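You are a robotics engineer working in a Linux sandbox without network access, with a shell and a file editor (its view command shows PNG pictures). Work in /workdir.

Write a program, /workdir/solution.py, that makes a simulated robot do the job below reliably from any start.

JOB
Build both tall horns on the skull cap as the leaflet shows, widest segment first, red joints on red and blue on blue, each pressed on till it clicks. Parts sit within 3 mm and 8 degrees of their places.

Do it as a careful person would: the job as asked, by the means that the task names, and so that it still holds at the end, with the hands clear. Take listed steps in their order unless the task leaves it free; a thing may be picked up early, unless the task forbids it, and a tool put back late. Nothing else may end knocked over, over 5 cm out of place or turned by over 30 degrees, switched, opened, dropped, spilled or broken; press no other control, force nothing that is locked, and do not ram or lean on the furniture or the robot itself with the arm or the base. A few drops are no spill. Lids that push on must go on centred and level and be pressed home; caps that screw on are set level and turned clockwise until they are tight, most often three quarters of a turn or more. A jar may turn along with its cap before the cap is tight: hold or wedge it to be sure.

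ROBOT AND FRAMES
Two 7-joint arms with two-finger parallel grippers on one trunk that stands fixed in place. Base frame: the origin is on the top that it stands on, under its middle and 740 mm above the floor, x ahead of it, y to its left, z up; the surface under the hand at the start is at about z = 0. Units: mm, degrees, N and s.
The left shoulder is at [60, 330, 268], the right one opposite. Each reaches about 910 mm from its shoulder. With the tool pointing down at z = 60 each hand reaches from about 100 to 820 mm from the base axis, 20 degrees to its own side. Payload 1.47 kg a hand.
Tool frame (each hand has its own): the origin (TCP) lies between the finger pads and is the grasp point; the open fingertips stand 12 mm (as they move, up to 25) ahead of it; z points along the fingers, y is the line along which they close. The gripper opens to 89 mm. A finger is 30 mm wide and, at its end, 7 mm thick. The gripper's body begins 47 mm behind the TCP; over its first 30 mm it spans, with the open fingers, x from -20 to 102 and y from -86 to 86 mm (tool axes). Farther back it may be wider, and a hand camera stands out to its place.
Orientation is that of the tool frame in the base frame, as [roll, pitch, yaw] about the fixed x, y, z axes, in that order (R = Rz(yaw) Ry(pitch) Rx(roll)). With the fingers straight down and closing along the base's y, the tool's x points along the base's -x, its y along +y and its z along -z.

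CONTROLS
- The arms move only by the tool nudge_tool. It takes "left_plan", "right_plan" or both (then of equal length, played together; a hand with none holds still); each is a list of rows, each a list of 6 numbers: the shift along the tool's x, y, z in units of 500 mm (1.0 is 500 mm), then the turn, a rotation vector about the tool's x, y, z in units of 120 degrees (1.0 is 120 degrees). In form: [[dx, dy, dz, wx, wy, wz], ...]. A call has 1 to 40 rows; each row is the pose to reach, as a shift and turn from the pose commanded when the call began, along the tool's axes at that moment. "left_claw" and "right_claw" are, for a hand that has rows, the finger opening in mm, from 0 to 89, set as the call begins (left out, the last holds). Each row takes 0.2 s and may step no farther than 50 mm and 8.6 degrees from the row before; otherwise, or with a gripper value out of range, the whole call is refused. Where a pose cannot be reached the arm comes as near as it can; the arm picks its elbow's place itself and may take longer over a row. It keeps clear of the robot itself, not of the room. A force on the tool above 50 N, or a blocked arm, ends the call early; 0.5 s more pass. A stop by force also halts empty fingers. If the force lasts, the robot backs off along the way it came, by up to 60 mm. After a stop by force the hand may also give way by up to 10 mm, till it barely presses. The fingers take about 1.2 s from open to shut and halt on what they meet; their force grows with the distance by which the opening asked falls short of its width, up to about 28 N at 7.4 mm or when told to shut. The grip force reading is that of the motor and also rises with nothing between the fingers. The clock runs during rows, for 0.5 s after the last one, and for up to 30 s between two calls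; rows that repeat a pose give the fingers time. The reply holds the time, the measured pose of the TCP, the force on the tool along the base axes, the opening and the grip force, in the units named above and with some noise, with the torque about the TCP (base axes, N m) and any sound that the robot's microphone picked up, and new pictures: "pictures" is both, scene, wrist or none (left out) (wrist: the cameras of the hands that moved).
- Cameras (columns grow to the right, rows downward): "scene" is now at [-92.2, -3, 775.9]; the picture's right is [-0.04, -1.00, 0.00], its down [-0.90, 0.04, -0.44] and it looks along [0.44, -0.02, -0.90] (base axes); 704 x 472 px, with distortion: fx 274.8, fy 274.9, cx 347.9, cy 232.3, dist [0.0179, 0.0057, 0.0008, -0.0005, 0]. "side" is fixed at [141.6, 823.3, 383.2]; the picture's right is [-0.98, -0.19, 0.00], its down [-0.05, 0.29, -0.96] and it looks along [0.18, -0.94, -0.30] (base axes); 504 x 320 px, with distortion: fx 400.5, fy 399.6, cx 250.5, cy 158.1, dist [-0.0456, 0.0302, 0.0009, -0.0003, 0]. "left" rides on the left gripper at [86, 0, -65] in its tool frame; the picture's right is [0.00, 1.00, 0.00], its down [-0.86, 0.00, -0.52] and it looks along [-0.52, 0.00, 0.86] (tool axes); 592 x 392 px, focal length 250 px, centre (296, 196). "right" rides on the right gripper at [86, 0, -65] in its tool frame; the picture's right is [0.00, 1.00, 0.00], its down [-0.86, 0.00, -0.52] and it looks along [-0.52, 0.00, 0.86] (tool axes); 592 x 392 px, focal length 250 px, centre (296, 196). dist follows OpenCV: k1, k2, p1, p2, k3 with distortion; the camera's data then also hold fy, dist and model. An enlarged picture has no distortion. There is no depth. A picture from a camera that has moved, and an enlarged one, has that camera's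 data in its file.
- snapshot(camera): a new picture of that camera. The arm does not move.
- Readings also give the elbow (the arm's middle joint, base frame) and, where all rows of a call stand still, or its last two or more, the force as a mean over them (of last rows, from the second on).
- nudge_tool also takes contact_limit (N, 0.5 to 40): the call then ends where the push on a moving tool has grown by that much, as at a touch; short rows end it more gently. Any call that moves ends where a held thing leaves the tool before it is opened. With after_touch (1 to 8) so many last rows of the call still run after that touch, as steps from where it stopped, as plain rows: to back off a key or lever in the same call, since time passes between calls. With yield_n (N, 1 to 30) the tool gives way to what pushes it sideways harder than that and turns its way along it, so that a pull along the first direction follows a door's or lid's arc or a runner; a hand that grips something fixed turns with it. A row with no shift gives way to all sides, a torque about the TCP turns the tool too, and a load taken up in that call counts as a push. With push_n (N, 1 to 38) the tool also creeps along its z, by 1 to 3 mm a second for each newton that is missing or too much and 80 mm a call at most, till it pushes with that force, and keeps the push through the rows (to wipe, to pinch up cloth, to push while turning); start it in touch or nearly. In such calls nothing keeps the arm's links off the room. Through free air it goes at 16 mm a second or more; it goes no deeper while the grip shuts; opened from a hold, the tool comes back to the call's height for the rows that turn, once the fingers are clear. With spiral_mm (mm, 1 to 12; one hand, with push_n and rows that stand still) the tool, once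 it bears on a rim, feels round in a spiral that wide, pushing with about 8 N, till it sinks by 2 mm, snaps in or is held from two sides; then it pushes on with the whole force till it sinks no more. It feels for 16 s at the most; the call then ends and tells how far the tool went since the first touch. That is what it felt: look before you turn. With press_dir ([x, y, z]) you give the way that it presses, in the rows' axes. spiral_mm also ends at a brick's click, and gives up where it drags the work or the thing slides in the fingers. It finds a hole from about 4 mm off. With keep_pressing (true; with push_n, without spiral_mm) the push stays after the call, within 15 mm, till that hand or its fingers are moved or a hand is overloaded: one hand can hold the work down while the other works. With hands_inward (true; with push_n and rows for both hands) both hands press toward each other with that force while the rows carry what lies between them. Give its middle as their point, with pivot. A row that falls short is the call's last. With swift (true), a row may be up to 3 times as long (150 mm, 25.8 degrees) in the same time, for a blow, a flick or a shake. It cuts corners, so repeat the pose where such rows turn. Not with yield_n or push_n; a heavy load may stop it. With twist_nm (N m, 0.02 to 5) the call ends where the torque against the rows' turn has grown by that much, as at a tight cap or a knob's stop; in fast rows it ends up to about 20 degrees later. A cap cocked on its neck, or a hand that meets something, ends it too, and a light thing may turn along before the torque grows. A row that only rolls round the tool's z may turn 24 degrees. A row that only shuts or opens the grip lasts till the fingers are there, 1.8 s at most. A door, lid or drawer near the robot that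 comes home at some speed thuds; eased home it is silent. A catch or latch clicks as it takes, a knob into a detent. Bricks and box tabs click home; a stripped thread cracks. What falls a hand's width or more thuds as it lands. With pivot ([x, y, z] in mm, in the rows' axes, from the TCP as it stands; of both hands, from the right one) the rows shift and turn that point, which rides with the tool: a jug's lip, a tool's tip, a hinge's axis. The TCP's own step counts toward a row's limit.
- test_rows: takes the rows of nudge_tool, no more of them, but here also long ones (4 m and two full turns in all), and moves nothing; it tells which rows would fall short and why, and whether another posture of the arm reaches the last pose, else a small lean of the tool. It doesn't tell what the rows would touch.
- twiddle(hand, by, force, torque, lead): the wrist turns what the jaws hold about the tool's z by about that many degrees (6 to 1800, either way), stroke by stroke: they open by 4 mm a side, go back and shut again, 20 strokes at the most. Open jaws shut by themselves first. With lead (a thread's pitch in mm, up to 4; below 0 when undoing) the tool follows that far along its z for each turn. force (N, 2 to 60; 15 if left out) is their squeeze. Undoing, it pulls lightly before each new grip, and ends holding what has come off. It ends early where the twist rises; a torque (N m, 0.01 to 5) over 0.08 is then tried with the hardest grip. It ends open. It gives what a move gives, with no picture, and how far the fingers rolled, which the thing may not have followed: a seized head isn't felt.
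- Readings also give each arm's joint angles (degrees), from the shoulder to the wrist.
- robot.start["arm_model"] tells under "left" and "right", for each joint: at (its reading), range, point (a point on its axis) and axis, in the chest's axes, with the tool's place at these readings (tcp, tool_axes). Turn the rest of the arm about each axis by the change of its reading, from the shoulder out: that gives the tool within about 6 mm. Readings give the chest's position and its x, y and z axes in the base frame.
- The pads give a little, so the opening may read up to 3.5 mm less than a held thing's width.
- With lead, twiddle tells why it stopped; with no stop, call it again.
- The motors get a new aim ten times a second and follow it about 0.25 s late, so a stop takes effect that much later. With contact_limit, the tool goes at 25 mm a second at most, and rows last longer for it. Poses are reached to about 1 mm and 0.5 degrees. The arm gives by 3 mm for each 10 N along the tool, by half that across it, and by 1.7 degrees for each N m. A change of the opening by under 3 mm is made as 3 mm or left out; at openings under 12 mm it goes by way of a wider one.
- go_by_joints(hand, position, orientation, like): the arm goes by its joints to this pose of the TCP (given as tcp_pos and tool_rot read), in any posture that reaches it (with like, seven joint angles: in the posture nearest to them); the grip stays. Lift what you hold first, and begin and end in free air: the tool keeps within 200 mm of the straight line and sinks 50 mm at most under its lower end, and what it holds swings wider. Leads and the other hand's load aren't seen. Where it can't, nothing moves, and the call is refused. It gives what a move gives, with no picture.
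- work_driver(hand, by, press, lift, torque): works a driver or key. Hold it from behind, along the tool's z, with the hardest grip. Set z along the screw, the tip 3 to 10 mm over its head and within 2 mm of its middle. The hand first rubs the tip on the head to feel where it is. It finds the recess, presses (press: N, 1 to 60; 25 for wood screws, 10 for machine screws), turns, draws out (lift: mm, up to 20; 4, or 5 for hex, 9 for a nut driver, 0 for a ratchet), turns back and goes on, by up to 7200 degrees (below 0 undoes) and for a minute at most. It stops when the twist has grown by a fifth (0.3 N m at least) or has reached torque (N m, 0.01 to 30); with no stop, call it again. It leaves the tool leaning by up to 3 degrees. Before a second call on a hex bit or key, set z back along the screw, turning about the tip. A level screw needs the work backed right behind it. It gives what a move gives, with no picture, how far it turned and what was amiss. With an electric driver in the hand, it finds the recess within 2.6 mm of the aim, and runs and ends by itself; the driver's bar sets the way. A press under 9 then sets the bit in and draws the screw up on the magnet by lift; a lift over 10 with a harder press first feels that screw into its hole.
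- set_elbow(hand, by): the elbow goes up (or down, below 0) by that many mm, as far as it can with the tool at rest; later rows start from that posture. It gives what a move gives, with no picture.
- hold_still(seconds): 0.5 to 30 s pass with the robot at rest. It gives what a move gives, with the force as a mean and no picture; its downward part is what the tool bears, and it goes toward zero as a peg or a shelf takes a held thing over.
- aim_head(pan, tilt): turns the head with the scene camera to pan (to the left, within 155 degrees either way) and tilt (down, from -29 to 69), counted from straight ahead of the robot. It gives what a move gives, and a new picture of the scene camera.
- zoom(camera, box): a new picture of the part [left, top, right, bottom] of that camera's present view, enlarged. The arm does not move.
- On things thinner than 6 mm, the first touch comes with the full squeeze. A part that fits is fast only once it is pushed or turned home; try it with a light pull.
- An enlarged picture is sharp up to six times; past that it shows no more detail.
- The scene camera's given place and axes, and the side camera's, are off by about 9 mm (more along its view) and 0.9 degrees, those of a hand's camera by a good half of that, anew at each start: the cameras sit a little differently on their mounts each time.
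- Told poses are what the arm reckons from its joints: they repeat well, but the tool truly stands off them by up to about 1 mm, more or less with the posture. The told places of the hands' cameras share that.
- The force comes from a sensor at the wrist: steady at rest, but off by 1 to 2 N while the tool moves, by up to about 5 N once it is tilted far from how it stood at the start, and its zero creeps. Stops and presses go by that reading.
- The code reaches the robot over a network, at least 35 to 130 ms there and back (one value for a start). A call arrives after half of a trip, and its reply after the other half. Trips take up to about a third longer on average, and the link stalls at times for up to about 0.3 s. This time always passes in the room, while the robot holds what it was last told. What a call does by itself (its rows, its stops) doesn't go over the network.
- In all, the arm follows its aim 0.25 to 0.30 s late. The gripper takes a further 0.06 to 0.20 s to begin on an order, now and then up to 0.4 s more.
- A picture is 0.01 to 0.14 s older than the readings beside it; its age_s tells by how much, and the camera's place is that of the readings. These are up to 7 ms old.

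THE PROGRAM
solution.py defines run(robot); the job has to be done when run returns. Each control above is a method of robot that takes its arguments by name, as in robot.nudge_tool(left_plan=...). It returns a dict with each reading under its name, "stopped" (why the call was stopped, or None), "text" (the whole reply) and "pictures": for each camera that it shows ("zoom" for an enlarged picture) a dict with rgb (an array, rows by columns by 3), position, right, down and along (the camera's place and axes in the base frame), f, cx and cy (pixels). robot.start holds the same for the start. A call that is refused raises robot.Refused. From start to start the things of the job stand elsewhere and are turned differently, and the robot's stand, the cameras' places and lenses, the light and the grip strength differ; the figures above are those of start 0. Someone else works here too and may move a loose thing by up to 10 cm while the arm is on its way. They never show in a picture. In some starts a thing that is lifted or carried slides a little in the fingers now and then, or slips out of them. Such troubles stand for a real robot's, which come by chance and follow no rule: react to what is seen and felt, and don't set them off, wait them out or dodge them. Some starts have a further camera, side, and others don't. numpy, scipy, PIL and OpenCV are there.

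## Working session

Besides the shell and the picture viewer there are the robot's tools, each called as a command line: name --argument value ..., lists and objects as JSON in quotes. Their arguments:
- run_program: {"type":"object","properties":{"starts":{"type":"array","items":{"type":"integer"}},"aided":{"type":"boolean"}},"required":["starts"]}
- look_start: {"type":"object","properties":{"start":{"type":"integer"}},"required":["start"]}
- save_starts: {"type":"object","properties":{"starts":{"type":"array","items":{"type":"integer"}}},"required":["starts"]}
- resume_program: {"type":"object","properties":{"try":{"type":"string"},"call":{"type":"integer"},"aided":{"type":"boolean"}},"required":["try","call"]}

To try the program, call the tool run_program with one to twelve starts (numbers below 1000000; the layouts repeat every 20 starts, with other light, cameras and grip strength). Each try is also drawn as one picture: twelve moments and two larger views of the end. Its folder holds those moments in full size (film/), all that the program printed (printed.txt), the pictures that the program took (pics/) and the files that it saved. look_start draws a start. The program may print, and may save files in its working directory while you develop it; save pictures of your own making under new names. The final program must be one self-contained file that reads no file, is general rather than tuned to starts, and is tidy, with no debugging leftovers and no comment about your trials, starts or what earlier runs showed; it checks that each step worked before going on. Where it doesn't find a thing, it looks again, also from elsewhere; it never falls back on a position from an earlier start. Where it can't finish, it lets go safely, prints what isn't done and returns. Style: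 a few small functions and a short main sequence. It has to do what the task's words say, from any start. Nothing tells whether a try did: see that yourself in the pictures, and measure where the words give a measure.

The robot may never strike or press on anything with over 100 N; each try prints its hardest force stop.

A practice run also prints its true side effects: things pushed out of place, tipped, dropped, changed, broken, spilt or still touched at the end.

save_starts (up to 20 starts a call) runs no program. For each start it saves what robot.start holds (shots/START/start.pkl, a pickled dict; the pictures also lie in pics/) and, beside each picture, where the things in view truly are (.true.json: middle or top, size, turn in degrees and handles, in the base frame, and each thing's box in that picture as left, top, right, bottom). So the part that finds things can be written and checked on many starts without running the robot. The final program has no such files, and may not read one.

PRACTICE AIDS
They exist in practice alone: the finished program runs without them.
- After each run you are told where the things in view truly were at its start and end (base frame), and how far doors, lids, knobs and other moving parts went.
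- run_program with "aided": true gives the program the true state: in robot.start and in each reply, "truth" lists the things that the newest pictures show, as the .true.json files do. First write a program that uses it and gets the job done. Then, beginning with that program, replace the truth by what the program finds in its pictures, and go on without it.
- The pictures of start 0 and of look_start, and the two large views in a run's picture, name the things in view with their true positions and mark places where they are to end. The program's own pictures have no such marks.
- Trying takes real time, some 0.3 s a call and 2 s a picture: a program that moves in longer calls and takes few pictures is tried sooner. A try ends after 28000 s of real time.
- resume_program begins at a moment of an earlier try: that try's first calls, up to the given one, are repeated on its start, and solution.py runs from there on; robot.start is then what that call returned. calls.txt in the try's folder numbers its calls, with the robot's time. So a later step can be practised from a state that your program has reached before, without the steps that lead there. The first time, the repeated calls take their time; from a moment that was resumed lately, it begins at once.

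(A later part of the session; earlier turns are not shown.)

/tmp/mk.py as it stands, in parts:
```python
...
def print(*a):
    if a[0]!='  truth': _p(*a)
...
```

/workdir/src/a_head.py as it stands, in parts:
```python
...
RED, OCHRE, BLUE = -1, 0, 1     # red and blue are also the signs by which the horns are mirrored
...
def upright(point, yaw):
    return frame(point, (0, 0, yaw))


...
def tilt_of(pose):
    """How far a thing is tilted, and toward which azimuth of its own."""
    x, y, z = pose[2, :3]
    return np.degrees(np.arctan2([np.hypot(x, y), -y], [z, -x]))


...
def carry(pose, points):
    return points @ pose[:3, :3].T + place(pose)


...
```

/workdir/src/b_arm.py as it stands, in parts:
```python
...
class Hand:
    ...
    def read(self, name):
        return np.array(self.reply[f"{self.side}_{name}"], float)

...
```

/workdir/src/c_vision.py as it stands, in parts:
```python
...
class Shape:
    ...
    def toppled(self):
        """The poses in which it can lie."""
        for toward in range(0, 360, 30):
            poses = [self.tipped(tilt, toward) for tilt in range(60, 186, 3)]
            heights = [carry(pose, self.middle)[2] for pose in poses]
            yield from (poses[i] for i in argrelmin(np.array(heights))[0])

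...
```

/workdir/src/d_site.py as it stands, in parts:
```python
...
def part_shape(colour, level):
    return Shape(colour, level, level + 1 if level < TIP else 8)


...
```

```bash
cd /workdir && cat src/e_task.py; cat dev/log.py dev/resume.py dev/boot.py dev/mock2.py
```

```text
# ---------------------------------------------------------------- the job

# What comes nearest to the floor when the tool is slanted: the fingertips, the camera and the gripper's back.
TOOL_CORNERS = np.array([(15, 0, FINGERTIPS), (-15, 0, FINGERTIPS), (106, 0, -51), (-66, 0, -110)])


def opening_for(shape):
    return 2 * shape.radii[0] + 16


def upright_grips(shape, highest):
    """Poses of a standing part in the tool frame, by the tool's slant: the pads lie along its lean, low on its flanks."""
    grips = {}
    for (slant, toward), side in product([(0, 0), *product((16, 28), range(0, 360, 45))], (1, -1)):
        z = (upright((0, 0, 0), toward) @ frame(turn=(0, 180 + slant, 0)))[:3, 2]
        y = side * unit(np.cross(shape.spine[60], z))
        tool = np.eye(4)
        tool[:3, :3] = np.c_[np.cross(y, z), y, z]
        height = 3.5 + np.abs(tool[2, :2]) @ [15, opening_for(shape) / 2 + 4]
        tool[:3, 3] = shape.at(height + 3) - 3 * UP
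        if height < highest:
            grips[slant, toward, side] = inv(backed(tool, FINGERTIPS))
    return grips


def side_grips(shape, tilts, toward):
    """Grips on a toppled part's flanks that keep the hand off the floor both as it lies and as it is to be set down."""
    grips, rests = {}, [shape.tipped(tilt, toward) for tilt in tilts]
    for tilt, turn in product(range(int(min(tilts)), int(max(tilts)) + 1, 3), (0, 180)):
        part = shape.tipped(tilt, toward)
        tool = pointing_down(carry(part, shape.at(shape.top[2] / 2)), toward + turn)
        for depth, aside in product((9, 6, 3), (0, 5, -5, 10, -10)):
            grip = inv(tool @ frame((aside, 0, depth - FINGERTIPS))) @ part
            if all(carry(rest @ inv(grip), TOOL_CORNERS)[:, 2].min() > 2 for rest in rests):
                grips.setdefault((tilt, turn), grip)
    return grips


def stands(site, part):
    return tilt_of(part)[0] < 2 and part[2, 3] < site.board + 5


def moves(site, shape, part):
    """Grips on a part and poses to take it to, the best first: its seat, else a free spot where it is easier to take."""
    tilt, toward = tilt_of(part)
    if stands(site, part):
        yield upright_grips(shape, 4 if shape.pointed else 17), [site.seat(shape.colour, shape.level)]
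    if tilt < 30:
        yield upright_grips(shape, 17), site.free_spots(shape.tipped(0, 0), place(part))
        return
    # Let go at less than this tilt, it rocks onto its foot.
    rocking = next(angle for angle in range(0, 90, 2) if carry(shape.tipped(angle + 2, toward), shape.skin[0])[:, 0:2].dot(
        AROUND[int(toward / 5)][:2]).max() < 0)
    for goal in (100 if tilt > 135 else np.clip(tilt - 80, 0, rocking / 2), tilt):
        yield side_grips(shape, (tilt, goal), toward), site.free_spots(shape.tipped(goal, toward), place(part))


def choose_move(site, shape, part):
    """The hand, the grip and the goal of the best move that there is room for."""
    for grips, goals in moves(site, shape, part):
        options = {(way, n): [[backed(part @ inv(grip), HOVER), part @ inv(grip)], [raised(goal @ inv(grip), HOVER), goal @ inv(grip)]]
                   for (way, grip), (n, goal) in product(grips.items(), enumerate(goals))}
        with suppress(NoRoom):
            hand, (way, n) = site.assign(options, opening_for(shape))
            note("way", hand.side, way, place(goals[n]), tilt_of(goals[n]))
            return hand, grips[way], goals[n]
    raise NoRoom("no hand has room to take it")


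def approach(hand, shape, part, grip, spread):
    """Brings the open fingers down round a part, measuring it on the way; returns its pose."""
    hand.open_to(opening_for(shape))
    hand.travel([backed(part @ inv(grip), HOVER), part @ inv(grip)], opening_for(shape))
    pictures, above = [], FINGERTIPS - carry(grip, shape.skin)[..., 2].min() + 12
    for stage in ("high", "close", "between the fingers"):
        if stage != "high" and not hand.go(backed(part @ inv(grip), above), rest=2):
            raise Trouble("the fingers do not get to it")
        if stage == "between the fingers" and hand.touch(part @ inv(grip), 6):
            raise Trouble("the fingers meet something")
        pictures.append(hand.look(carry(part, shape.top / 2), 40))
        before, (part, match) = part, fit(shape, part, pictures, spread)
        last = fit(shape, part, pictures[-1:], spread, (0.5,))[1]
        note("pick", hand.side, stage, place(part), yaw_of(part), tilt_of(part), match, last, truth=(shape, part))
        if last < POOR_MATCH or apart(part, before) > 5:
            raise Trouble("it has been moved")
    return part


def pick(site, shape):
    """Finds a part and lifts it; returns the hand that holds it and where it is to go."""
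    part = site.locate(shape)
    site.note_part(shape, part)
    hand, planned, goal = choose_move(site, shape, part)
    part = approach(hand, shape, part, planned, STANDING if stands(site, part) else LYING)
    grip = inv(hand.pose) @ part
    grip[1, 3] -= carry(grip @ inv(planned), FINGERTIPS * UP)[1]        # the jaws centre it
    hand.open_to(0)
    if not 2 * shape.radii[:70].min() - 4 < hand.read("width") < 2 * shape.radii.max() + 2:
        hand.open_to(opening_for(shape))
        raise Trouble("the fingers did not shut on it")
    hand.grip, site.vacated = grip, part
    del site.room.things["part"]
    hand.shift(HOVER * UP, step=20)
    check_grip(hand, shape)
    return hand, goal


def check_grip(hand, shape):
    """Measures the held part's pose in the fingers anew."""
    pictures = [hand.look(carry(hand.grip, shape.top / 2), 40, tool=np.eye(4))]
    firm = fit(shape, hand.grip, pictures, (1, 1, 0.2, 0.3, 0.3, 1))
    slid = fit(shape, hand.grip, pictures, (5,) * 6, (7, 5, 3, 2, 1.2, 0.7, 0.5))
    for found in (firm, slid):
        note("  in hand", place(inv(hand.grip) @ found[0]), turn_of(inv(hand.grip) @ found[0]), found[1], truth=(shape, hand.pose @ found[0]))
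    grip, match = slid if slid[1] > 1.2 * firm[1] else firm
    if match < POOR_MATCH:
        raise Trouble("it does not sit well in the fingers")
    hand.grip = grip


def tool_for(hand, spot, height=0):
    """The tool's pose that has the held part at a height over a spot."""
    return raised(spot @ inv(hand.grip), height)


def carry_over(hand, shape, spot):
    hand.travel([tool_for(hand, spot, HOVER), tool_for(hand, spot)], opening_for(shape))


def let_go(hand, shape):
    hand.grip = None
    hand.open_to(opening_for(shape))
    hand.go(backed(hand.pose, HOVER), step=20, rest=3)


def set_down(site, hand, shape, spot):
    carry_over(hand, shape, spot)
    with suppress(Trouble):
        check_grip(hand, shape)
    hand.go(tool_for(hand, spot, 20), step=20)
    hand.touch(tool_for(hand, spot, -10), 3)
    note("set down", place(inv(spot) @ hand.pose @ hand.grip))
    let_go(hand, shape)
    site.note_part(shape, spot)


def set_on(site, hand, shape):
    """Slides the held part over its peg, presses it as hard as the grip allows and lets go; returns where it sits."""
    carry_over(hand, shape, site.seat(shape.colour, shape.level))
    check_grip(hand, shape)
    seat = site.measure_joint(shape.colour, hand.look(place(site.seat(shape.colour, shape.level)), 36))
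    entered, stroke = (7.1, 26) if shape.pointed else (5.7, 9)      # a tip binds all the way, and creeps askew if pressed slowly
    for last in (False, False, True):
        hand.go(tool_for(hand, seat, 20), step=20, rest=2)
        check_grip(hand, shape)
        hand.go(tool_for(hand, seat, 13), rest=3)
        hand.snapped, rest_force, lowest = False, hand.read("wrist_force"), tool_for(hand, seat, -3)
        hand.touch(lowest, 4)
        note("touch", place(inv(seat) @ hand.pose @ hand.grip), hand.read("wrist_force") - rest_force)
        hand.press(lowest, 10, rest_force)
        note("eased", place(inv(seat) @ hand.pose @ hand.grip), hand.snapped)
        if last or hand.pose[2, 3] < tool_for(hand, seat, entered)[2, 3]:
            hand.press(lowest, 43, rest_force, stroke)
            note("pressed", place(inv(seat) @ hand.pose @ hand.grip), hand.snapped)
            if hand.snapped or not shape.pointed and hand.pose[2, 3] < tool_for(hand, seat, 2)[2, 3]:
                let_go(hand, shape)
                return seat
    raise Trouble("it does not go over its peg")


def press_home(hand, shape, seat):
    """Presses a segment with the shut fingertips, as nearly over its socket as its own peg allows."""
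    lean = shape.top * [1, 1, 0]
    on_peg = norm(lean) < shape.peg - 2
    spot = RISE * UP + (shape.peg_height * UP if on_peg else lean - unit(lean) * (shape.peg + 16.5))
    x, y, _ = seat[:3, :3] @ lean
    tool = max((pointing_down(carry(seat, spot + 23 * UP), np.degrees(np.arctan2(y, x)) + turn) for turn in (0, 180)),
               key=lambda tool: tool[:3, 0] @ hand.pose[:3, 0])
    hand.go(raised(tool, 22), claw=0, rest=5)
    rest_force = hand.read("wrist_force")
    hand.touch(raised(tool, -4), 3)
    hand.press(raised(tool, -5), 45, rest_force)
    note("pressed home", place(inv(tool) @ hand.pose), hand.snapped)
    hand.shift(50 * UP, step=20)
    hand.open_to(89)


def sits(shape, seat, picture):
    found, match = fit(shape, seat, [picture], STANDING)
    note("sits", place(inv(seat) @ found), turn_of(inv(seat) @ found), match, truth=(shape, seat))
    return match > POOR_MATCH and apart(found, seat) < 3


def clear_hands(site, shape):
    """Lifts the hands off the work, and stands a part that is still held back on the board."""
    for hand in site.hands:
        if hand.grip is not None:
            hand.shift(40 * UP, step=20)
            set_down(site, hand, shape, site.vacated)
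        else:
            hand.open_to(max(opening_for(shape), hand.read("width")))
            if hand.room.clearance(hand.balls(), hand.other.balls()) < 10:
                hand.go(backed(hand.pose, HOVER), step=20)


def bring(site, shape):
    """Gets a part onto its horn, beginning anew where a step goes wrong; returns the hand and the seat."""
    site.tried, site.vacated, failed = Counter(), None, False
    for _ in range(10):
        try:
            if failed:
                clear_hands(site, shape)
                site.follow_cap()
            hand, goal = pick(site, shape)
            if apart(goal, site.seat(shape.colour, shape.level)) < 1:
                return hand, set_on(site, hand, shape)
            set_down(site, hand, shape, goal)
            site.vacated, failed = None, False
        except Trouble as trouble:
            print(f"{name_of(shape)}: {trouble}; beginning anew")
            note("TROUBLE", trouble)
            failed = True
    raise Trouble("it could not be brought to its place")


def add(site, shape):
    """Builds one part on."""
    note("PART", shape.level, shape.colour)
    hand, seat = bring(site, shape)
    for _ in range(3):
        if not hand.snapped:
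            press_home(hand, shape, seat)
    if not hand.snapped:
        raise Trouble("it does not click")
    if not sits(shape, seat, hand.look(carry(seat, shape.top / 2), 42)):
        raise Trouble("it does not sit in its place")
    site.built[shape.colour] += 1
    site.note_horns()


def name_of(shape):
    return f"{NAMES[shape.colour]} " + ("tip" if shape.pointed else f"segment {shape.level + 1}")


def find_cap(site):
    for _ in range(3):
        with suppress(Trouble):
            return site.find_cap()
    site.find_cap()


def run(robot):
    to_do = [part_shape(colour, level) for level in range(TIP + 1) for colour in (RED, BLUE)]
    site = Site(robot)
    try:
        find_cap(site)
        note("cap", place(site.cap), yaw_of(site.cap))
        while to_do:
            add(site, to_do[0])
            del to_do[0]
        print("Both horns are built; every part has clicked.")
    except (Trouble, robot.Refused) as trouble:
        print(f"Stopped at the {name_of(to_do[0])}: {trouble}. Not done: {', '.join(map(name_of, to_do))}.")
        with suppress(Trouble, robot.Refused):
            clear_hands(site, to_do[0])
    with suppress(Trouble, robot.Refused):
        site.park()


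import pickle, time, json, traceback
np.set_printoptions(suppress=True,precision=1,linewidth=250,sign=' ')
ROBOT=None
def fmt(a):
    if isinstance(a,(float,np.floating)): return '%.2f'%a
    return str(a)
def note(*a,truth=None):
    t=''
    if truth and ROBOT.aided:
        shape,pose=truth
        T=[u for u in ROBOT.robot.snapshot(camera=ROBOT.side).get('truth',[]) if 'jointed' in u['name']] if 0 else [u for u in ROBOT.truth if 'jointed' in u['name']]
        c=carry(pose,shape.top/2+4*UP*(not shape.pointed))
        if T:
            u=min(T,key=lambda u:norm(u['centre']-c))
            t=f"| true {u['centre']} yaw err {(yaw_of(pose)-u['yaw']-180*(shape.colour<0)+180)%360-180:.1f} tilt {u.get('tilt')} z {u['foot_top_z']}"
    line=' '.join(fmt(x) for x in a)+' '+t
    print(f'[{ROBOT.n}]',line,file=ROBOT.g,flush=True); print('   #',line,file=ROBOT.f,flush=True)
class Logged:
    def __init__(s, robot):
        s.robot=robot; s.start=robot.start; s.Refused=robot.Refused; s.n=0; s.f=open('log.txt','w'); s.g=open('notes.txt','w'); s.last=robot.start; s.truth=robot.start.get('truth'); s.aided=bool(s.truth); s.pics=[]
    def __getattr__(s,name):
        def call(**a):
            s.n+=1; side=s.side=a.get('hand') or ('left' if 'left_plan' in a or a.get('camera')=='left' else 'right')
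            args={k:(np.round(np.array(v[-1])*[500,500,500,120,120,120],1).tolist()+[len(v)] if k.endswith('plan') else np.round(v,1).tolist() if isinstance(v,list) else v) for k,v in a.items()}
            try: r=getattr(s.robot,name)(**a)
            except s.Refused as e:
                s.n-=1; print('REFUSED',name,args,e,file=s.f,flush=True); raise
            if r.get('truth'): s.truth=r['truth']
            if name=='zoom':
                s.lastpic=r['pictures']['zoom']; s.lastpic['n']=s.n; print(s.n,name,args,file=s.f,flush=True); return r
            if name=='snapshot': return r
            s.last=r
            extra=[l for l in r['text'].split('\n') if not l.startswith(('left_','right_','clock','chest','head','left joints','right joints'))]
            if any('thud' in l or 'left the' in l or 'blocked' in l for l in extra): print(f'[{s.n}] EVENT',extra,file=s.g,flush=True)
            if any('snap' in l for l in extra): print(f'[{s.n}] SNAP between',s.force,r[side+'_wrist_force'],file=s.g,flush=True)
            s.force=r[side+'_wrist_force']
            print(s.n,name,args,'->',r['clock'],r[side+'_tcp_pos'],r[side+'_tool_rot'],'F',r[side+'_wrist_force'],'M',r[side+'_moment'],'w',r[side+'_width'],'q',np.round(r[side+'_joint angles']).astype(int).tolist(),extra,file=s.f,flush=True)
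            return r
        return call
_init=Picture.__init__
def _keep(self,data,camera):
    _init(self,data,camera)
    if ROBOT and 'n' in data: ROBOT.pics.append(dict(n=data['n'],f=data['f'],cx=data['cx'],cy=data['cy'],camera=camera.copy(),truth=ROBOT.truth,rgb=cv2.imencode('.jpg',data['rgb'][...,::-1],[1,96,cv2.IMWRITE_JPEG_SAMPLING_FACTOR,cv2.IMWRITE_JPEG_SAMPLING_FACTOR_444])[1]))
Picture.__init__=_keep
_run=run
def run(robot):
    global ROBOT
    ROBOT=Logged(robot)
    try: _run(ROBOT)
    finally:
        pickle.dump(ROBOT.pics,open('data.pkl','wb')); print('calls',ROBOT.n,'clock',ROBOT.last['clock'])
"""usage: python dev/resume.py RUN CALL RED BLUE body.py -> solution.py that restores the site's state"""
import sys,os
exec(open('/workdir/dev/boot.py').read())
run_,call,red,blue,body=sys.argv[1:6]
run0=os.environ.get("CAL",run_); D=load(run0); folder=glob.glob(f"/workdir/runs/{run0}*")[0]
names={}
for l in open(folder+'/log.txt'):
    p=l.split()
    if len(p)>3 and p[1]=='zoom': names[int(p[0])]=p[3].strip("',")
mounts={}
for n,z in D.items():
    if names[n]!='scene' and norm(place(z['camera'])-[86,0,-65])<15: mounts[names[n]]=z['camera'].tolist()
corr=[z['camera'].tolist() for n,z in D.items() if names[n]=='scene' and n<=int(call)][-1]
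import re
l=[l for l in open(folder+'/notes.txt') if '] cap [' in l][-1]
v=[float(x) for x in re.findall(r'-?\d+\.?\d*',l.split('cap')[1])]
state=f'''
def restored(robot):
    s=Site.__new__(Site); s.robot,s.room=robot,Room()
    r,l=s.hands=[Hand(robot,k,s.room) for k in ('right','left')]; r.other,l.other=l,r
    M={mounts}
    for h in s.hands: h.mount=np.array(M[h.side])
    data=robot.aim_head(pan=0,tilt=64)["pictures"]["scene"]
    camera=np.r_[np.transpose([data[key] for key in ("right", "down", "along", "position")]), [[0, 0, 0, 1]]]
    s.head,s.correction=Picture(data,camera),np.array({corr})
    s.cap=upright({v[:3]},{v[3]}); s.board={v[2]}-46; s.built={{RED:{red},BLUE:{blue}}}; s.tried=Counter(); s.vacated=None; s.centre=s.cap
    s.room.far=s.cap[0,3]+157; s.room.widen(s.cap[1,3]+np.array([-325,330]),128); s.room.things={{}}; s.note_horns()
    return s
'''
src=''.join(open(f'/workdir/src/{f}.py').read() for f in ('a_head','b_arm','c_vision','d_site','e_task'))
open('/workdir/solution.py','w').write(src+state+open(body).read()+open('/workdir/dev/log.py').read())
import pickle,glob,json,time,sys
for f in ('src/a_head','src/b_arm','src/c_vision','src/d_site','src/e_task','dev/mont','dev/mock2'): exec(open('/workdir/'+f+'.py').read())
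np.set_printoptions(suppress=True,precision=2,linewidth=190)
NOMINAL=frame((86, 0, -65), (0, -31.2, 0)) @ frame(turn=(0, 0, 90))
def note(*a,truth=None): print(*a)
def overlay(pic,shape,pose,im=None):
    im=pic.rgb.clip(0,255).astype(np.uint8) if im is None else im
    P,_=shape.edges(carry(inv(pose),place(pic.camera)))
    for p in pic.project(carry(pose,P)): cv2.circle(im,(int(p[0]*8),int(p[1]*8)),9,(0,255,0),-1,cv2.LINE_AA,3)
    return im
def load(run):
    D={}
    for z in pickle.load(open(glob.glob(f'/workdir/runs/{run}*/data.pkl')[0],'rb')):
        z['rgb']=cv2.imdecode(z['rgb'],1)[...,::-1].copy(); D[z['n']]=z
    return D
def pic(z): return Picture(z,z['camera'])
def fake_site(start,cap,built,tiles=None):
    s=Site.__new__(Site); s.robot=Mock(start); s.room=Room()
    r,l=s.hands=[Hand(s.robot,k,s.room) for k in ('right','left')]; r.other,l.other=l,r
    s.cap=cap; s.board=cap[2,3]-46; s.built=built; s.centre=cap; s.tried=Counter(); s.vacated=None
    if tiles:
        s.correction=tiles[0]['camera']
        s.survey=lambda:[pic(t) for t in tiles]
    return s
import pickle, json, time
class Mock:
    class Refused(Exception): pass
    def __init__(s,i):
        s.start=pickle.load(open(f'shots/{i}/start.pkl','rb')); s.K={k:Arm(k) for k in ('left','right')}
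        s.q={k:np.array(s.start[k+'_joint angles']) for k in s.K}; s.log=[]; s.w={k:89 for k in s.K}
    def reply(s):
        r=dict(stopped=None,text='',clock=0,truth=[])
        for k in s.K:
            p,R=s.K[k].forward(s.q[k])[2:]
            r.update({k+'_tcp_pos':list(p),k+'_tool_rot':Rotation.from_matrix(R).as_euler('xyz',degrees=True),k+'_joint angles':list(s.q[k]),k+'_wrist_force':[0,0,0],k+'_moment':0,k+'_width':s.w[k],k+'_grasp_force':0})
        return r
    def go_by_joints(s,hand,position,orientation,like): s.q[hand]=np.array(like); s.log.append((hand[0],np.round(like).astype(int).tolist(),np.round(position).astype(int).tolist())); return s.reply()
    def nudge_tool(s,**a):
        for k in s.K:
            if k+'_claw' in a: s.w[k]=a[k+'_claw']
            if k+'_plan' in a:
                p,R=s.K[k].forward(s.q[k])[2:]; P=np.eye(4); P[:3,:3]=R; P[:3,3]=p
                for row in a[k+'_plan']:
                    row=np.array(row); N=s.K[k].postures(P@frame(row[:3]*500,row[3:]*120))
                    s.q[k]=N[distances(s.q[k][None],N).argmin()]
        return s.reply()
```

```bash
cd /workdir && nproc && python - <<'E'
import re
s=open('src/e_task.py').read()
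old=s[s.index("    # Let go at less than this tilt"):s.index("    for goal in (100 if")]
new='''    overhang = shape.radii[0] - shape.middle @ upright((0, 0, 0), toward)[:3, 0]
    rocking = np.degrees(np.arctan2(overhang, shape.middle[2]))     # let go at less than this tilt, it falls onto its foot
'''
open('src/e_task.py','w').write(s.replace(old,new))
E
sh mk.sh; cat mk.sh; cat > dev/m1.py <<'E'
exec(open('/workdir/dev/boot.py').read())
for level in range(7):
    sh=part_shape(RED,level)
    T=list(sh.toppled())
    L=[]
    for p in T:
        tilt,toward=tilt_of(p)
        overhang = sh.radii[0] - sh.middle @ upright((0, 0, 0), toward)[:3, 0]
        L.append((int(round(toward)),int(round(tilt)),round(carry(p,sh.middle)[2],1),int(np.degrees(np.arctan2(overhang, sh.middle[2])))))
    print(level,sh.top,sh.radii[[0,-1]],L)
E
python dev/m1.py
```

```text
2
cd /workdir; cat src/a_head.py src/b_arm.py src/c_vision.py src/d_site.py src/e_task.py dev/log.py > solution.py && python -m py_compile solution.py && rm -rf __pycache__
0 [ 2.03 -0.72 27.  ] [25.05 22.93] [(0, 90, np.float64(25.8), 61), (0, 153, np.float64(23.6), 61), (0, 180, np.float64(22.9), 61), (30, 93, np.float64(25.9), 61), (30, 150, np.float64(24.2), 61), (30, 180, np.float64(22.9), 61), (60, 93, np.float64(25.8), 62), (60, 150, np.float64(24.1), 62), (60, 180, np.float64(22.9), 62), (90, 96, np.float64(25.6), 62), (90, 150, np.float64(23.8), 62), (90, 180, np.float64(22.9), 62), (120, 99, np.float64(25.5), 62), (120, 150, np.float64(23.5), 62), (120, 180, np.float64(22.9), 62), (150, 99, np.float64(25.5), 63), (150, 150, np.float64(23.4), 63), (150, 180, np.float64(22.9), 63), (180, 99, np.float64(25.5), 63), (180, 150, np.float64(23.4), 63), (180, 180, np.float64(22.9), 63), (-150, 99, np.float64(25.6),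 62), (-150, 150, np.float64(23.6), 62), (-150, 180, np.float64(22.9), 62), (-120, 96, np.float64(25.6), 62), (-120, 150, np.float64(23.9), 62), (-120, 180, np.float64(22.9), 62), (-90, 93, np.float64(25.7), 62), (-90, 150, np.float64(24.3), 62), (-90, 180, np.float64(22.9), 62), (-60, 90, np.float64(26.0), 61), (-60, 150, np.float64(24.5), 61), (-60, 180, np.float64(22.9), 61), (-30, 90, np.float64(25.8), 61), (-30, 150, np.float64(24.4), 61), (-30, 180, np.float64(22.9), 61)]
1 [ 5.09 -2.16 27.  ] [22.93 20.71] [(0, 84, np.float64(23.4), 57), (0, 150, np.float64(24.0), 57), (0, 180, np.float64(23.0), 57), (30, 87, np.float64(23.6), 58), (30, 147, np.float64(24.1), 58), (30, 180, np.float64(23.0), 58), (60, 93, np.float64(23.5), 60), (60, 147, np.float64(23.5), 60), (60, 180, np.float64(23.0), 60), (90, 99, np.float64(23.2), 61), (90, 147, np.float64(22.6), 61), (90, 180, np.float64(23.0), 61), (120, 105, np.float64(22.7), 62), (120, 147, np.float64(21.9), 62), (120, 180, np.float64(23.0), 62), (150, 108, np.float64(22.5), 62), (150, 147, np.float64(21.6), 62), (150, 180, np.float64(23.0), 62), (180, 108, np.float64(22.6), 62), (180, 120, np.float64(22.9), 62), (180, 147, np.float64(21.7), 62), (180, 180, np.float64(23.0), 62), (-150, 102, np.float64(23.0), 61), (-150, 147, np.float64(22.3), 61), (-150, 180, np.float64(23.0), 61), (-120, 96, np.float64(23.3), 60), (-120, 147, np.float64(23.1), 60), (-120, 180, np.float64(23.0), 60), (-90, 90, np.float64(23.5), 59), (-90, 147, np.float64(24.0), 59), (-90, 180, np.float64(23.0), 59), (-60, 84, np.float64(23.6), 58), (-60, 147, np.float64(24.7), 58), (-60, 180, np.float64(23.0), 58), (-30, 84, np.float64(23.5), 57), (-30, 147, np.float64(24.8), 57), (-30, 180, np.float64(23.0), 57)]
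2 [ 9.41 -3.59 27.  ] [20.71 18.38] [(0, 75, np.float64(20.4), 51), (0, 147, np.float64(24.7), 51), (0, 180, np.float64(23.0), 51), (30, 81, np.float64(20.9), 54), (30, 144, np.float64(24.3), 54), (30, 180, np.float64(23.0), 54), (60, 93, np.float64(21.2), 57), (60, 144, np.float64(23.0), 57), (60, 180, np.float64(23.0), 57), (90, 102, np.float64(20.6), 59), (90, 141, np.float64(21.2), 59), (90, 180, np.float64(23.0), 59), (120, 114, np.float64(19.7), 61), (120, 141, np.float64(19.8), 61), (120, 180, np.float64(23.0), 61), (150, 117, np.float64(19.0), 62), (150, 126, np.float64(19.1), 62), (150, 141, np.float64(19.0), 62), (150, 180, np.float64(23.0), 62), (180, 117, np.float64(19.2), 62), (180, 126, np.float64(19.3), 62), (180, 141, np.float64(19.2), 62), (180, 180, np.float64(23.0), 62), (-150, 111, np.float64(20.0), 61), (-150, 141, np.float64(20.3), 61), (-150, 180, np.float64(23.0), 61), (-120, 99, np.float64(20.8), 58), (-120, 141, np.float64(21.9), 58), (-120, 180, np.float64(23.0), 58), (-90, 87, np.float64(21.1), 55), (-90, 144, np.float64(23.6), 55), (-90, 180, np.float64(23.0), 55), (-60, 78, np.float64(20.7), 53), (-60, 144, np.float64(25.0), 53), (-60, 180, np.float64(23.0), 53), (-30, 75, np.float64(20.4), 51), (-30, 144, np.float64(25.5), 51), (-30, 180, np.float64(23.0), 51)]
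3 [12.47 -5.03 27.  ] [18.38 15.9 ] [(0, 69, np.float64(17.4), 44), (0, 147, np.float64(24.4), 44), (30, 78, np.float64(18.0), 48), (30, 144, np.float64(23.5), 48), (30, 180, np.float64(22.2), 48), (60, 90, np.float64(18.6), 53), (60, 141, np.float64(21.6), 53), (60, 180, np.float64(22.2), 53), (90, 105, np.float64(17.9), 58), (90, 141, np.float64(19.3), 58), (90, 180, np.float64(22.2), 58), (120, 117, np.float64(16.6), 61), (150, 123, np.float64(15.9), 62), (180, 120, np.float64(16.1), 62), (-150, 114, np.float64(17.2), 60), (-150, 180, np.float64(22.2), 60), (-120, 99, np.float64(18.3), 56), (-120, 141, np.float64(20.4), 56), (-120, 180, np.float64(22.2), 56), (-90, 84, np.float64(18.5), 51), (-90, 144, np.float64(22.7), 51), (-90, 180, np.float64(22.2), 51), (-60, 72, np.float64(17.8), 46), (-60, 144, np.float64(24.5), 46), (-30, 66, np.float64(17.3), 43), (-30, 144, np.float64(25.1), 43)]
4 [12.47 -6.47 27.  ] [15.9  13.23] [(0, 69, np.float64(14.8), 38), (0, 141, np.float64(23.6), 38), (30, 78, np.float64(15.6), 43), (30, 138, np.float64(22.1), 43), (60, 96, np.float64(15.9), 50), (60, 180, np.float64(22.3), 50), (90, 111, np.float64(15.0), 56), (90, 180, np.float64(22.3), 56), (120, 120, np.float64(13.9), 59), (150, 123, np.float64(13.4), 60), (180, 120, np.float64(13.7), 59), (-150, 111, np.float64(14.8), 57), (-120, 99, np.float64(15.9), 52), (-120, 180, np.float64(22.3), 52), (-90, 81, np.float64(15.8), 45), (-90, 138, np.float64(21.9), 45), (-90, 180, np.float64(22.3), 45), (-60, 72, np.float64(15.1), 39), (-60, 138, np.float64(23.7), 39), (-30, 66, np.float64(14.6), 36), (-30, 138, np.float64(24.4), 36)]
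5 [ 9.41 -7.91 27.  ] [13.23 10.27] [(0, 75, np.float64(12.6), 34), (30, 87, np.float64(13.0), 41), (30, 180, np.float64(22.6), 41), (60, 102, np.float64(12.7), 48), (60, 180, np.float64(22.6), 48), (90, 114, np.float64(12.0), 53), (120, 120, np.float64(11.4), 56), (150, 120, np.float64(11.2), 56), (180, 117, np.float64(11.9), 55), (-150, 105, np.float64(12.5), 51), (-150, 180, np.float64(22.6), 51), (-120, 93, np.float64(13.0), 45), (-120, 180, np.float64(22.6), 45), (-90, 78, np.float64(12.9), 38), (-60, 72, np.float64(12.3), 32), (-30, 69, np.float64(12.3), 31)]
6 [  7.12 -20.12  54.  ] [10.27  1.25] [(0, 90, np.float64(9.2), 22), (30, 102, np.float64(9.0), 31), (60, 111, np.float64(8.5), 39), (90, 117, np.float64(7.9), 43), (120, 120, np.float64(8.0), 45), (150, 114, np.float64(8.3), 43), (180, 105, np.float64(9.1), 39), (-150, 96, np.float64(9.2), 31), (-120, 84, np.float64(9.1), 22), (-90, 78, np.float64(8.6), 15), (-60, 75, np.float64(8.7), 12), (-30, 81, np.float64(8.9), 15)]
```

run_program --starts '[2,6]' --aided true

```text
start 2: the program ran to its end; ended at 40 s after 37 calls; force stops 0; side effects: none; picture: runs/049_start2/film.png
truly, at the start (base frame, mm): red-jointed horn segment middle [365.0, 230.0, 27.0], turned -81.0 degrees; red-jointed horn segment middle [274.0, 281.0, 27.0], turned -62.0 degrees; red-jointed horn segment middle [194.0, 164.0, 27.0], turned -71.0 degrees; red-jointed horn segment middle [363.0, 320.0, 26.0], turned -109.0 degrees; red-jointed horn segment middle [195.0, 254.0, 26.0], turned -104.0 degrees; red-jointed horn segment middle [361.0, 144.0, 26.0], turned -64.0 degrees; red-jointed horn tip middle [283.0, 183.0, 36.0], turned -125.0 degrees; blue-jointed horn segment middle [275.0,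 -300.0, 27.0], turned -67.0 degrees; blue-jointed horn segment middle [361.0, -161.0, 27.0], turned -69.0 degrees; blue-jointed horn segment middle [361.0, -339.0, 27.0], turned -92.0 degrees; blue-jointed horn segment middle [278.0, -210.0, 26.0], turned -104.0 degrees; blue-jointed horn segment middle [366.0, -255.0, 26.0], turned -105.0 degrees; blue-jointed horn segment middle [194.0, -274.0, 26.0], turned -107.0 degrees; blue-jointed horn tip middle [200.0, -181.0, 36.0], turned -94.0 degrees; tall horn leaflet middle [552.0, -1.0, 133.0], turned -91.0 degrees; skull cap middle [260.0, -10.0, 37.0], turned -90.0 degrees
truly, at the end (base frame, mm): red-jointed horn segment middle [365.0, 230.0, 27.0], turned -81.0 degrees; red-jointed horn segment middle [274.0, 281.0, 27.0], turned -62.0 degrees; red-jointed horn segment middle [194.0, 164.0, 27.0], turned -71.0 degrees; red-jointed horn segment middle [363.0, 320.0, 26.0], turned -109.0 degrees; red-jointed horn segment middle [195.0, 254.0, 26.0], turned -104.0 degrees; red-jointed horn segment middle [361.0, 144.0, 26.0], turned -64.0 degrees; red-jointed horn tip middle [283.0, 183.0, 36.0], turned -125.0 degrees; blue-jointed horn segment middle [275.0, -300.0, 27.0], turned -67.0 degrees; blue-jointed horn segment middle [361.0, -161.0, 27.0], turned -69.0 degrees; blue-jointed horn segment middle [361.0, -339.0, 27.0], turned -92.0 degrees; blue-jointed horn segment middle [278.0, -210.0, 26.0], turned -104.0 degrees; blue-jointed horn segment middle [366.0, -255.0, 26.0], turned -105.0 degrees; blue-jointed horn segment middle [194.0, -274.0, 26.0], turned -107.0 degrees; blue-jointed horn tip middle [200.0, -181.0, 36.0], turned -94.0 degrees; bath lid middle [296.0, 500.0, 42.0], turned -90.0 degrees
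Stopped at the red segment 1: the skull cap is not in sight. Not done: red segment 1, blue segment 1, red segment 2, blue segment 2, red segment 3, blue segment 3, red segment 4, blue segment 4, red segment 5, blue segment 5, red segment 6, blue segment 6, red tip, blue tip.
calls 37 clock 40.1

start 6: the program ran to its end; ended at 974 s after 702 calls; force stops 0; side effects: none; picture: runs/049_start6/film.png
truly, at the start (base frame, mm): red-jointed horn segment middle [365.0, 230.0, 27.0], turned -81.0 degrees; red-jointed horn segment middle [274.0, 281.0, 27.0], turned -62.0 degrees; red-jointed horn segment middle [194.0, 164.0, 27.0], turned -71.0 degrees; red-jointed horn segment middle [363.0, 320.0, 26.0], turned -109.0 degrees; red-jointed horn segment middle [195.0, 254.0, 26.0], turned -104.0 degrees; red-jointed horn segment middle [361.0, 144.0, 26.0], turned -64.0 degrees; red-jointed horn tip middle [283.0, 183.0, 36.0], turned -125.0 degrees; blue-jointed horn segment middle [275.0, -300.0, 27.0], turned -67.0 degrees; blue-jointed horn segment middle [361.0, -161.0, 27.0], turned -69.0 degrees; blue-jointed horn segment middle [361.0, -339.0, 27.0], turned -92.0 degrees; blue-jointed horn segment middle [278.0, -210.0, 26.0], turned -104.0 degrees; blue-jointed horn segment middle [366.0, -255.0, 26.0], turned -105.0 degrees; blue-jointed horn segment middle [194.0, -274.0, 26.0], turned -107.0 degrees; blue-jointed horn tip middle [200.0, -181.0, 36.0], turned -94.0 degrees; tall horn leaflet middle [540.0, 82.0, 133.0], turned -90.0 degrees; skull cap middle [260.0, -10.0, 37.0], turned -90.0 degrees
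truly, at the end (base frame, mm): red-jointed horn segment middle [262.0, 36.0, 73.0], turned -90.0 degrees; red-jointed horn segment middle [262.0, 39.0, 100.0], turned -87.0 degrees; red-jointed horn segment middle [265.0, 47.0, 127.0], turned -90.0 degrees; red-jointed horn segment middle [269.0, 58.0, 153.0], turned -90.0 degrees; red-jointed horn segment middle [275.0, 70.0, 180.0], turned -90.0 degrees; red-jointed horn segment middle [282.0, 81.0, 207.0], turned -90.0 degrees; red-jointed horn tip middle [293.0, 88.0, 244.0], turned -89.0 degrees; blue-jointed horn segment middle [262.0, -56.0, 73.0], turned -90.0 degrees; blue-jointed horn segment middle [262.0, -60.0, 100.0], turned -92.0 degrees; blue-jointed horn segment middle [265.0, -67.0, 127.0], turned -91.0 degrees; blue-jointed horn segment middle [269.0, -78.0, 153.0], turned -89.0 degrees; blue-jointed horn segment middle [275.0, -91.0, 180.0], turned -91.0 degrees; blue-jointed horn segment middle [282.0, -101.0, 207.0], turned -89.0 degrees; blue-jointed horn tip middle [293.0, -109.0, 244.0], turned -91.0 degrees; bath lid middle [296.0, 500.0, 42.0], turned -90.0 degrees
blue tip: the left arm finds no clear way; beginning anew
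Both horns are built; every part has clicked.
calls 702 clock 974.4
```

```bash
cd /workdir; cat runs/049_start2/notes.txt; cut -c1-220 runs/049_start2/log.txt | head -60; ls runs/049_start2/pics | head -40; grep -n -B12 -A12 TROUBLE runs/049_start6/notes.txt | cut -c1-200
```

```text
[7] sighted 1.74 
[12] sighted inf 
[15] sighted 1.74 
[20] sighted inf 
[23] sighted 1.78 
[28] sighted inf 
[31] sighted 1.73 
[36] sighted 16.24 
1 aim_head {'pan': 0, 'tilt': 64} -> 1.2 [373.8, -115.1, 297.2] [-180.0, 0.0, -179.9] F [0.0, -0.1, 0.1] M [0.01, 0.0, 0.0] w 88.8 q [47, -20, -11, 125, -4, 74, -142] []
2 go_by_joints {'hand': 'right', 'position': [390.2, -211.3, 263.0], 'like': [20.5, -9.0, 0.5, 119.0, -1.8, 87.9, -120.0], 'orientation': [-163.5, -7.2, 140.3]} -> 2.9 [390.5, -211.9, 263.3] [-163.6, -7.3, 140.2] F [-0.1
3 go_by_joints {'hand': 'right', 'position': [358.8, -330.0, 437.0], 'like': [0.0, -30.0, 0.0, 110.0, 0.0, 100.0, -90.0], 'orientation': [180.0, 0.0, 90.0]} -> 5.1 [359.4, -329.3, 436.0] [-179.8, -0.1, 90.0] F [0.0, -0.3
4 go_by_joints {'hand': 'left', 'position': [458.3, 193.7, 326.6], 'like': [76.0, -13.7, -44.1, 110.7, -22.2, 84.4, -121.6], 'orientation': [169.0, 7.7, -158.7]} -> 6.9 [458.3, 193.8, 326.4] [168.9, 7.8, -158.5] F [0.0, 
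5 go_by_joints {'hand': 'left', 'position': [358.8, 330.0, 437.0], 'like': [0.0, -30.0, 0.0, 110.0, 0.0, 100.0, -90.0], 'orientation': [180.0, 0.0, -90.0]} -> 9.1 [358.5, 330.3, 436.9] [179.9, -0.2, -90.1] F [0.2, -0.1, 
6 zoom {'camera': 'scene', 'box': [160, 167, 366, 295]}
7 zoom {'camera': 'scene', 'box': [328, 167, 534, 295]}
   # sighted 1.74 
8 zoom {'camera': 'scene', 'box': [160, 167, 366, 295]}
9 zoom {'camera': 'scene', 'box': [328, 167, 534, 295]}
10 go_by_joints {'hand': 'left', 'position': [242.7, 73.9, 246.0], 'like': [40.2, -32.3, 12.1, 142.8, 6.9, 69.1, -42.0], 'orientation': [180.0, 0.0, -90.0]} -> 11.4 [242.5, 74.0, 245.3] [-180.0, 0.2, -89.9] F [0.0, -0.1,
11 nudge_tool {'left_plan': [0.1, -0.2, -0.7, 0.0, 0.2, 0.1, 4]} -> 12.8 [242.7, 74.1, 246.5] [179.9, 0.0, -89.8] F [0.3, 0.1, -0.1] M [-0.02, 0.04, -0.01] w 88.8 q [40, -32, 12, 143, 7, 69, -42] []
12 zoom {'camera': 'left', 'box': [101, 0, 490, 182]}
   # sighted inf 
13 go_by_joints {'hand': 'left', 'position': [358.8, 330.0, 437.0], 'like': [0.0, -30.0, 0.0, 110.0, 0.0, 100.0, -90.0], 'orientation': [180.0, 0.0, -90.0]} -> 15.4 [359.4, 329.0, 436.9] [-179.8, 0.0, -90.3] F [0.1, -0.2
14 zoom {'camera': 'scene', 'box': [160, 167, 366, 295]}
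15 zoom {'camera': 'scene', 'box': [328, 167, 534, 295]}
   # sighted 1.74 
16 zoom {'camera': 'scene', 'box': [160, 167, 366, 295]}
17 zoom {'camera': 'scene', 'box': [328, 167, 534, 295]}
18 go_by_joints {'hand': 'left', 'position': [186.2, 50.5, 246.0], 'like': [41.6, -35.7, 20.1, 143.8, 12.3, 70.7, 9.0], 'orientation': [180.0, 0.0, -45.0]} -> 19.5 [187.7, 50.6, 245.6] [-179.9, 0.0, -44.9] F [0.3, -0.1, 
19 nudge_tool {'left_plan': [-1.0, 1.2, -0.4, -0.1, 0.0, 0.1, 4]} -> 21.7 [185.2, 49.8, 246.3] [-179.9, 0.0, -44.9] F [0.2, 0.0, 0.3] M [0.0, 0.03, 0.0] w 88.8 q [41, -36, 20, 144, 12, 71, 9] []
20 zoom {'camera': 'left', 'box': [100, 0, 490, 182]}
   # sighted inf 
21 go_by_joints {'hand': 'left', 'position': [358.8, 330.0, 437.0], 'like': [0.0, -30.0, 0.0, 110.0, 0.0, 100.0, -90.0], 'orientation': [180.0, 0.0, -90.0]} -> 24.5 [358.8, 330.8, 436.8] [-179.9, 0.0, -89.8] F [0.1, 0.0,
22 zoom {'camera': 'scene', 'box': [160, 167, 366, 295]}
23 zoom {'camera': 'scene', 'box': [328, 167, 534, 295]}
   # sighted 1.78 
24 zoom {'camera': 'scene', 'box': [160, 167, 366, 295]}
25 zoom {'camera': 'scene', 'box': [328, 167, 534, 295]}
26 go_by_joints {'hand': 'left', 'position': [162.7, -6.1, 246.0], 'like': [70.1, -23.7, 2.5, 137.1, 1.1, 66.7, 72.0], 'orientation': [180.0, 0.0, 0.0]} -> 28.9 [162.7, -6.5, 246.2] [179.8, -0.2, -0.1] F [0.3, 0.0, 0.0] 
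27 nudge_tool {'left_plan': [0.0, -0.4, 0.2, 0.2, -0.2, -0.1, 4]} -> 30.4 [162.8, -6.1, 245.8] [-179.7, 0.3, -0.1] F [0.1, 0.0, 0.1] M [0.01, 0.02, 0.0] w 88.8 q [67, -24, 5, 137, 2, 67, 71] []
28 zoom {'camera': 'left', 'box': [101, 0, 492, 181]}
   # sighted inf 
29 go_by_joints {'hand': 'left', 'position': [358.8, 330.0, 437.0], 'like': [0.0, -30.0, 0.0, 110.0, 0.0, 100.0, -90.0], 'orientation': [180.0, 0.0, -90.0]} -> 34.4 [358.8, 330.2, 437.3] [-179.9, -0.2, -89.6] F [0.2, -0.
30 zoom {'camera': 'scene', 'box': [160, 167, 366, 295]}
31 zoom {'camera': 'scene', 'box': [328, 167, 534, 295]}
   # sighted 1.73 
32 zoom {'camera': 'scene', 'box': [160, 167, 366, 295]}
33 zoom {'camera': 'scene', 'box': [328, 167, 534, 295]}
34 go_by_joints {'hand': 'left', 'position': [299.3, 50.5, 246.0], 'like': [44.6, -20.4, 4.3, 134.3, 1.6, 66.1, -87.0], 'orientation': [-180.0, 0.0, -135.0]} -> 36.8 [298.5, 50.5, 245.6] [179.9, 0.0, -134.9] F [0.1, -0.1
35 nudge_tool {'left_plan': [-0.5, -0.6, -0.4, 0.1, -0.0, 0.1, 4]} -> 38.1 [300.4, 50.3, 246.1] [180.0, -0.1, -134.8] F [0.2, 0.1, 0.1] M [-0.02, 0.02, -0.01] w 88.8 q [44, -20, 5, 134, 2, 66, -87] []
36 zoom {'camera': 'left', 'box': [102, 0, 492, 182]}
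   # sighted 16.24 
37 go_by_joints {'hand': 'left', 'position': [358.8, 330.0, 437.0], 'like': [0.0, -30.0, 0.0, 110.0, 0.0, 100.0, -90.0], 'orientation': [180.0, 0.0, -90.0]} -> 40.1 [358.3, 329.9, 437.2] [-179.9, -0.1, -89.9] F [0.0, -0.
000_left.json
000_left.png
000_right.json
000_right.png
000_scene.json
000_scene.png
000_side.json
000_side.png
001_scene.json
001_scene.png
007_zoom.json
007_zoom.png
008_zoom.json
008_zoom.png
009_zoom.json
009_zoom.png
010_zoom.json
010_zoom.png
014_zoom.json
014_zoom.png
016_zoom.json
016_zoom.png
017_zoom.json
017_zoom.png
018_zoom.json
018_zoom.png
019_zoom.json
019_zoom.png
023_zoom.json
023_zoom.png
026_zoom.json
026_zoom.png
027_zoom.json
027_zoom.png
028_zoom.json
028_zoom.png
029_zoom.json
029_zoom.png
033_zoom.json
033_zoom.png
247-[616] eased [ 0.3 -0.2  4.5] False 
248-[617] SNAP between [-0.3, -1.1, -0.2] [-6.1, 7.8, 31.7]
249-[618] pressed [ 0.5 -1.9 -4.7] True 
250-[621] sits [-0.1 -0.6  0. ] [ 0.   0.   0.8] 0.56 | true [293.0, 88.0, 244.0] yaw err -1.1 tilt 1 z [217.0, 271.0]
251-[621] PART 6 1 
252-[628] locate [ 197.7 -182.3   36.4] [ 195.4 -181.2    9.1] -91.73 [  0.2 -95. ] 0.53 [ 31.1] | true [201.0, -181.0, 36.0] yaw err 2.3 tilt 0 z [9.0, 63.0]
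253-[629] way left (0, 0, -1) [ 285.4 -107.3  217.4] [   0. -180.] 
254-[633] pick left high [ 195.5 -180.7    9.1] -94.40 [  0.1 -82.8] 0.50 0.52 | true [201.0, -181.0, 36.0] yaw err -0.4 tilt 0 z [9.0, 63.0]
255-[635] pick left close [ 195.5 -180.7    9. ] -93.90 [  0.1  21.7] 0.54 0.56 | true [201.0, -181.0, 36.0] yaw err 0.1 tilt 0 z [9.0, 63.0]
256-[638] pick left between the fingers [ 195.2 -180.8    9. ] -93.89 [  0.2  51.7] 0.42 0.40 | true [201.0, -181.0, 36.0] yaw err 0.1 tilt 0 z [9.0, 63.0]
257-[641]   in hand [ 0.  -1.1  0. ] [ 0.  -0.   0.1] 0.64 | true [200.0, -181.0, 115.0] yaw err -0.8 tilt 1 z [88.0, 142.0]
258-[641]   in hand [ 0.  -1.2  0. ] [ 0.2 -0.4 -0. ] 0.66 | true [200.0, -181.0, 115.0] yaw err -0.9 tilt 1 z [88.0, 142.0]
259:[647] TROUBLE the left arm finds no clear way 
260-[652]   in hand [-0.  -0.1  0. ] [-0.  -0.   0.2] 0.63 | true [202.0, -182.0, 116.0] yaw err -0.1 tilt 0 z [89.0, 143.0]
261-[652]   in hand [ 0.  -0.2 -0.1] [ 0.4 -0.5  0.1] 0.64 | true [202.0, -182.0, 116.0] yaw err -0.1 tilt 0 z [89.0, 143.0]
262-[654] set down [ 0.9 -0.7  0.2] 
263-[660] sighted inf 
264-[660] follow [-0.  0.  0.] 0.00 
265-[663] on peg? [ 0.6  1.4  0.8] 0.36 
266-[669] locate [ 197.  -182.8   36.4] [ 195.1 -181.5    9.1] -91.98 [   0.2 -108.2] 0.53 [ 29.] | true [201.0, -182.0, 36.0] yaw err 2.0 tilt 0 z [9.0, 63.0]
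267-[670] way left (0, 0, 1) [ 285.4 -107.3  217.4] [   0. -180.] 
268-[674] pick left high [ 195.4 -181.4    9.2] -93.26 [   0.2 -108.4] 0.59 0.59 | true [201.0, -182.0, 36.0] yaw err 0.7 tilt 0 z [9.0, 63.0]
269-[676] pick left close [ 195.4 -181.4    9.2] -93.26 [   0.2 -109.3] 0.58 0.60 | true [201.0, -182.0, 36.0] yaw err 0.7 tilt 0 z [9.0, 63.0]
270-[679] pick left between the fingers [ 196.5 -182.1    9. ] -92.67 [   0.2 -106.1] 0.44 0.49 | true [201.0, -182.0, 36.0] yaw err 1.3 tilt 0 z [9.0, 63.0]
271-[682]   in hand [-0.3 -0.5 -0. ] [ 0.   0.  -0.1] 0.57 | true [200.0, -182.0, 116.0] yaw err 1.0 tilt 0 z [89.0, 143.0]
```

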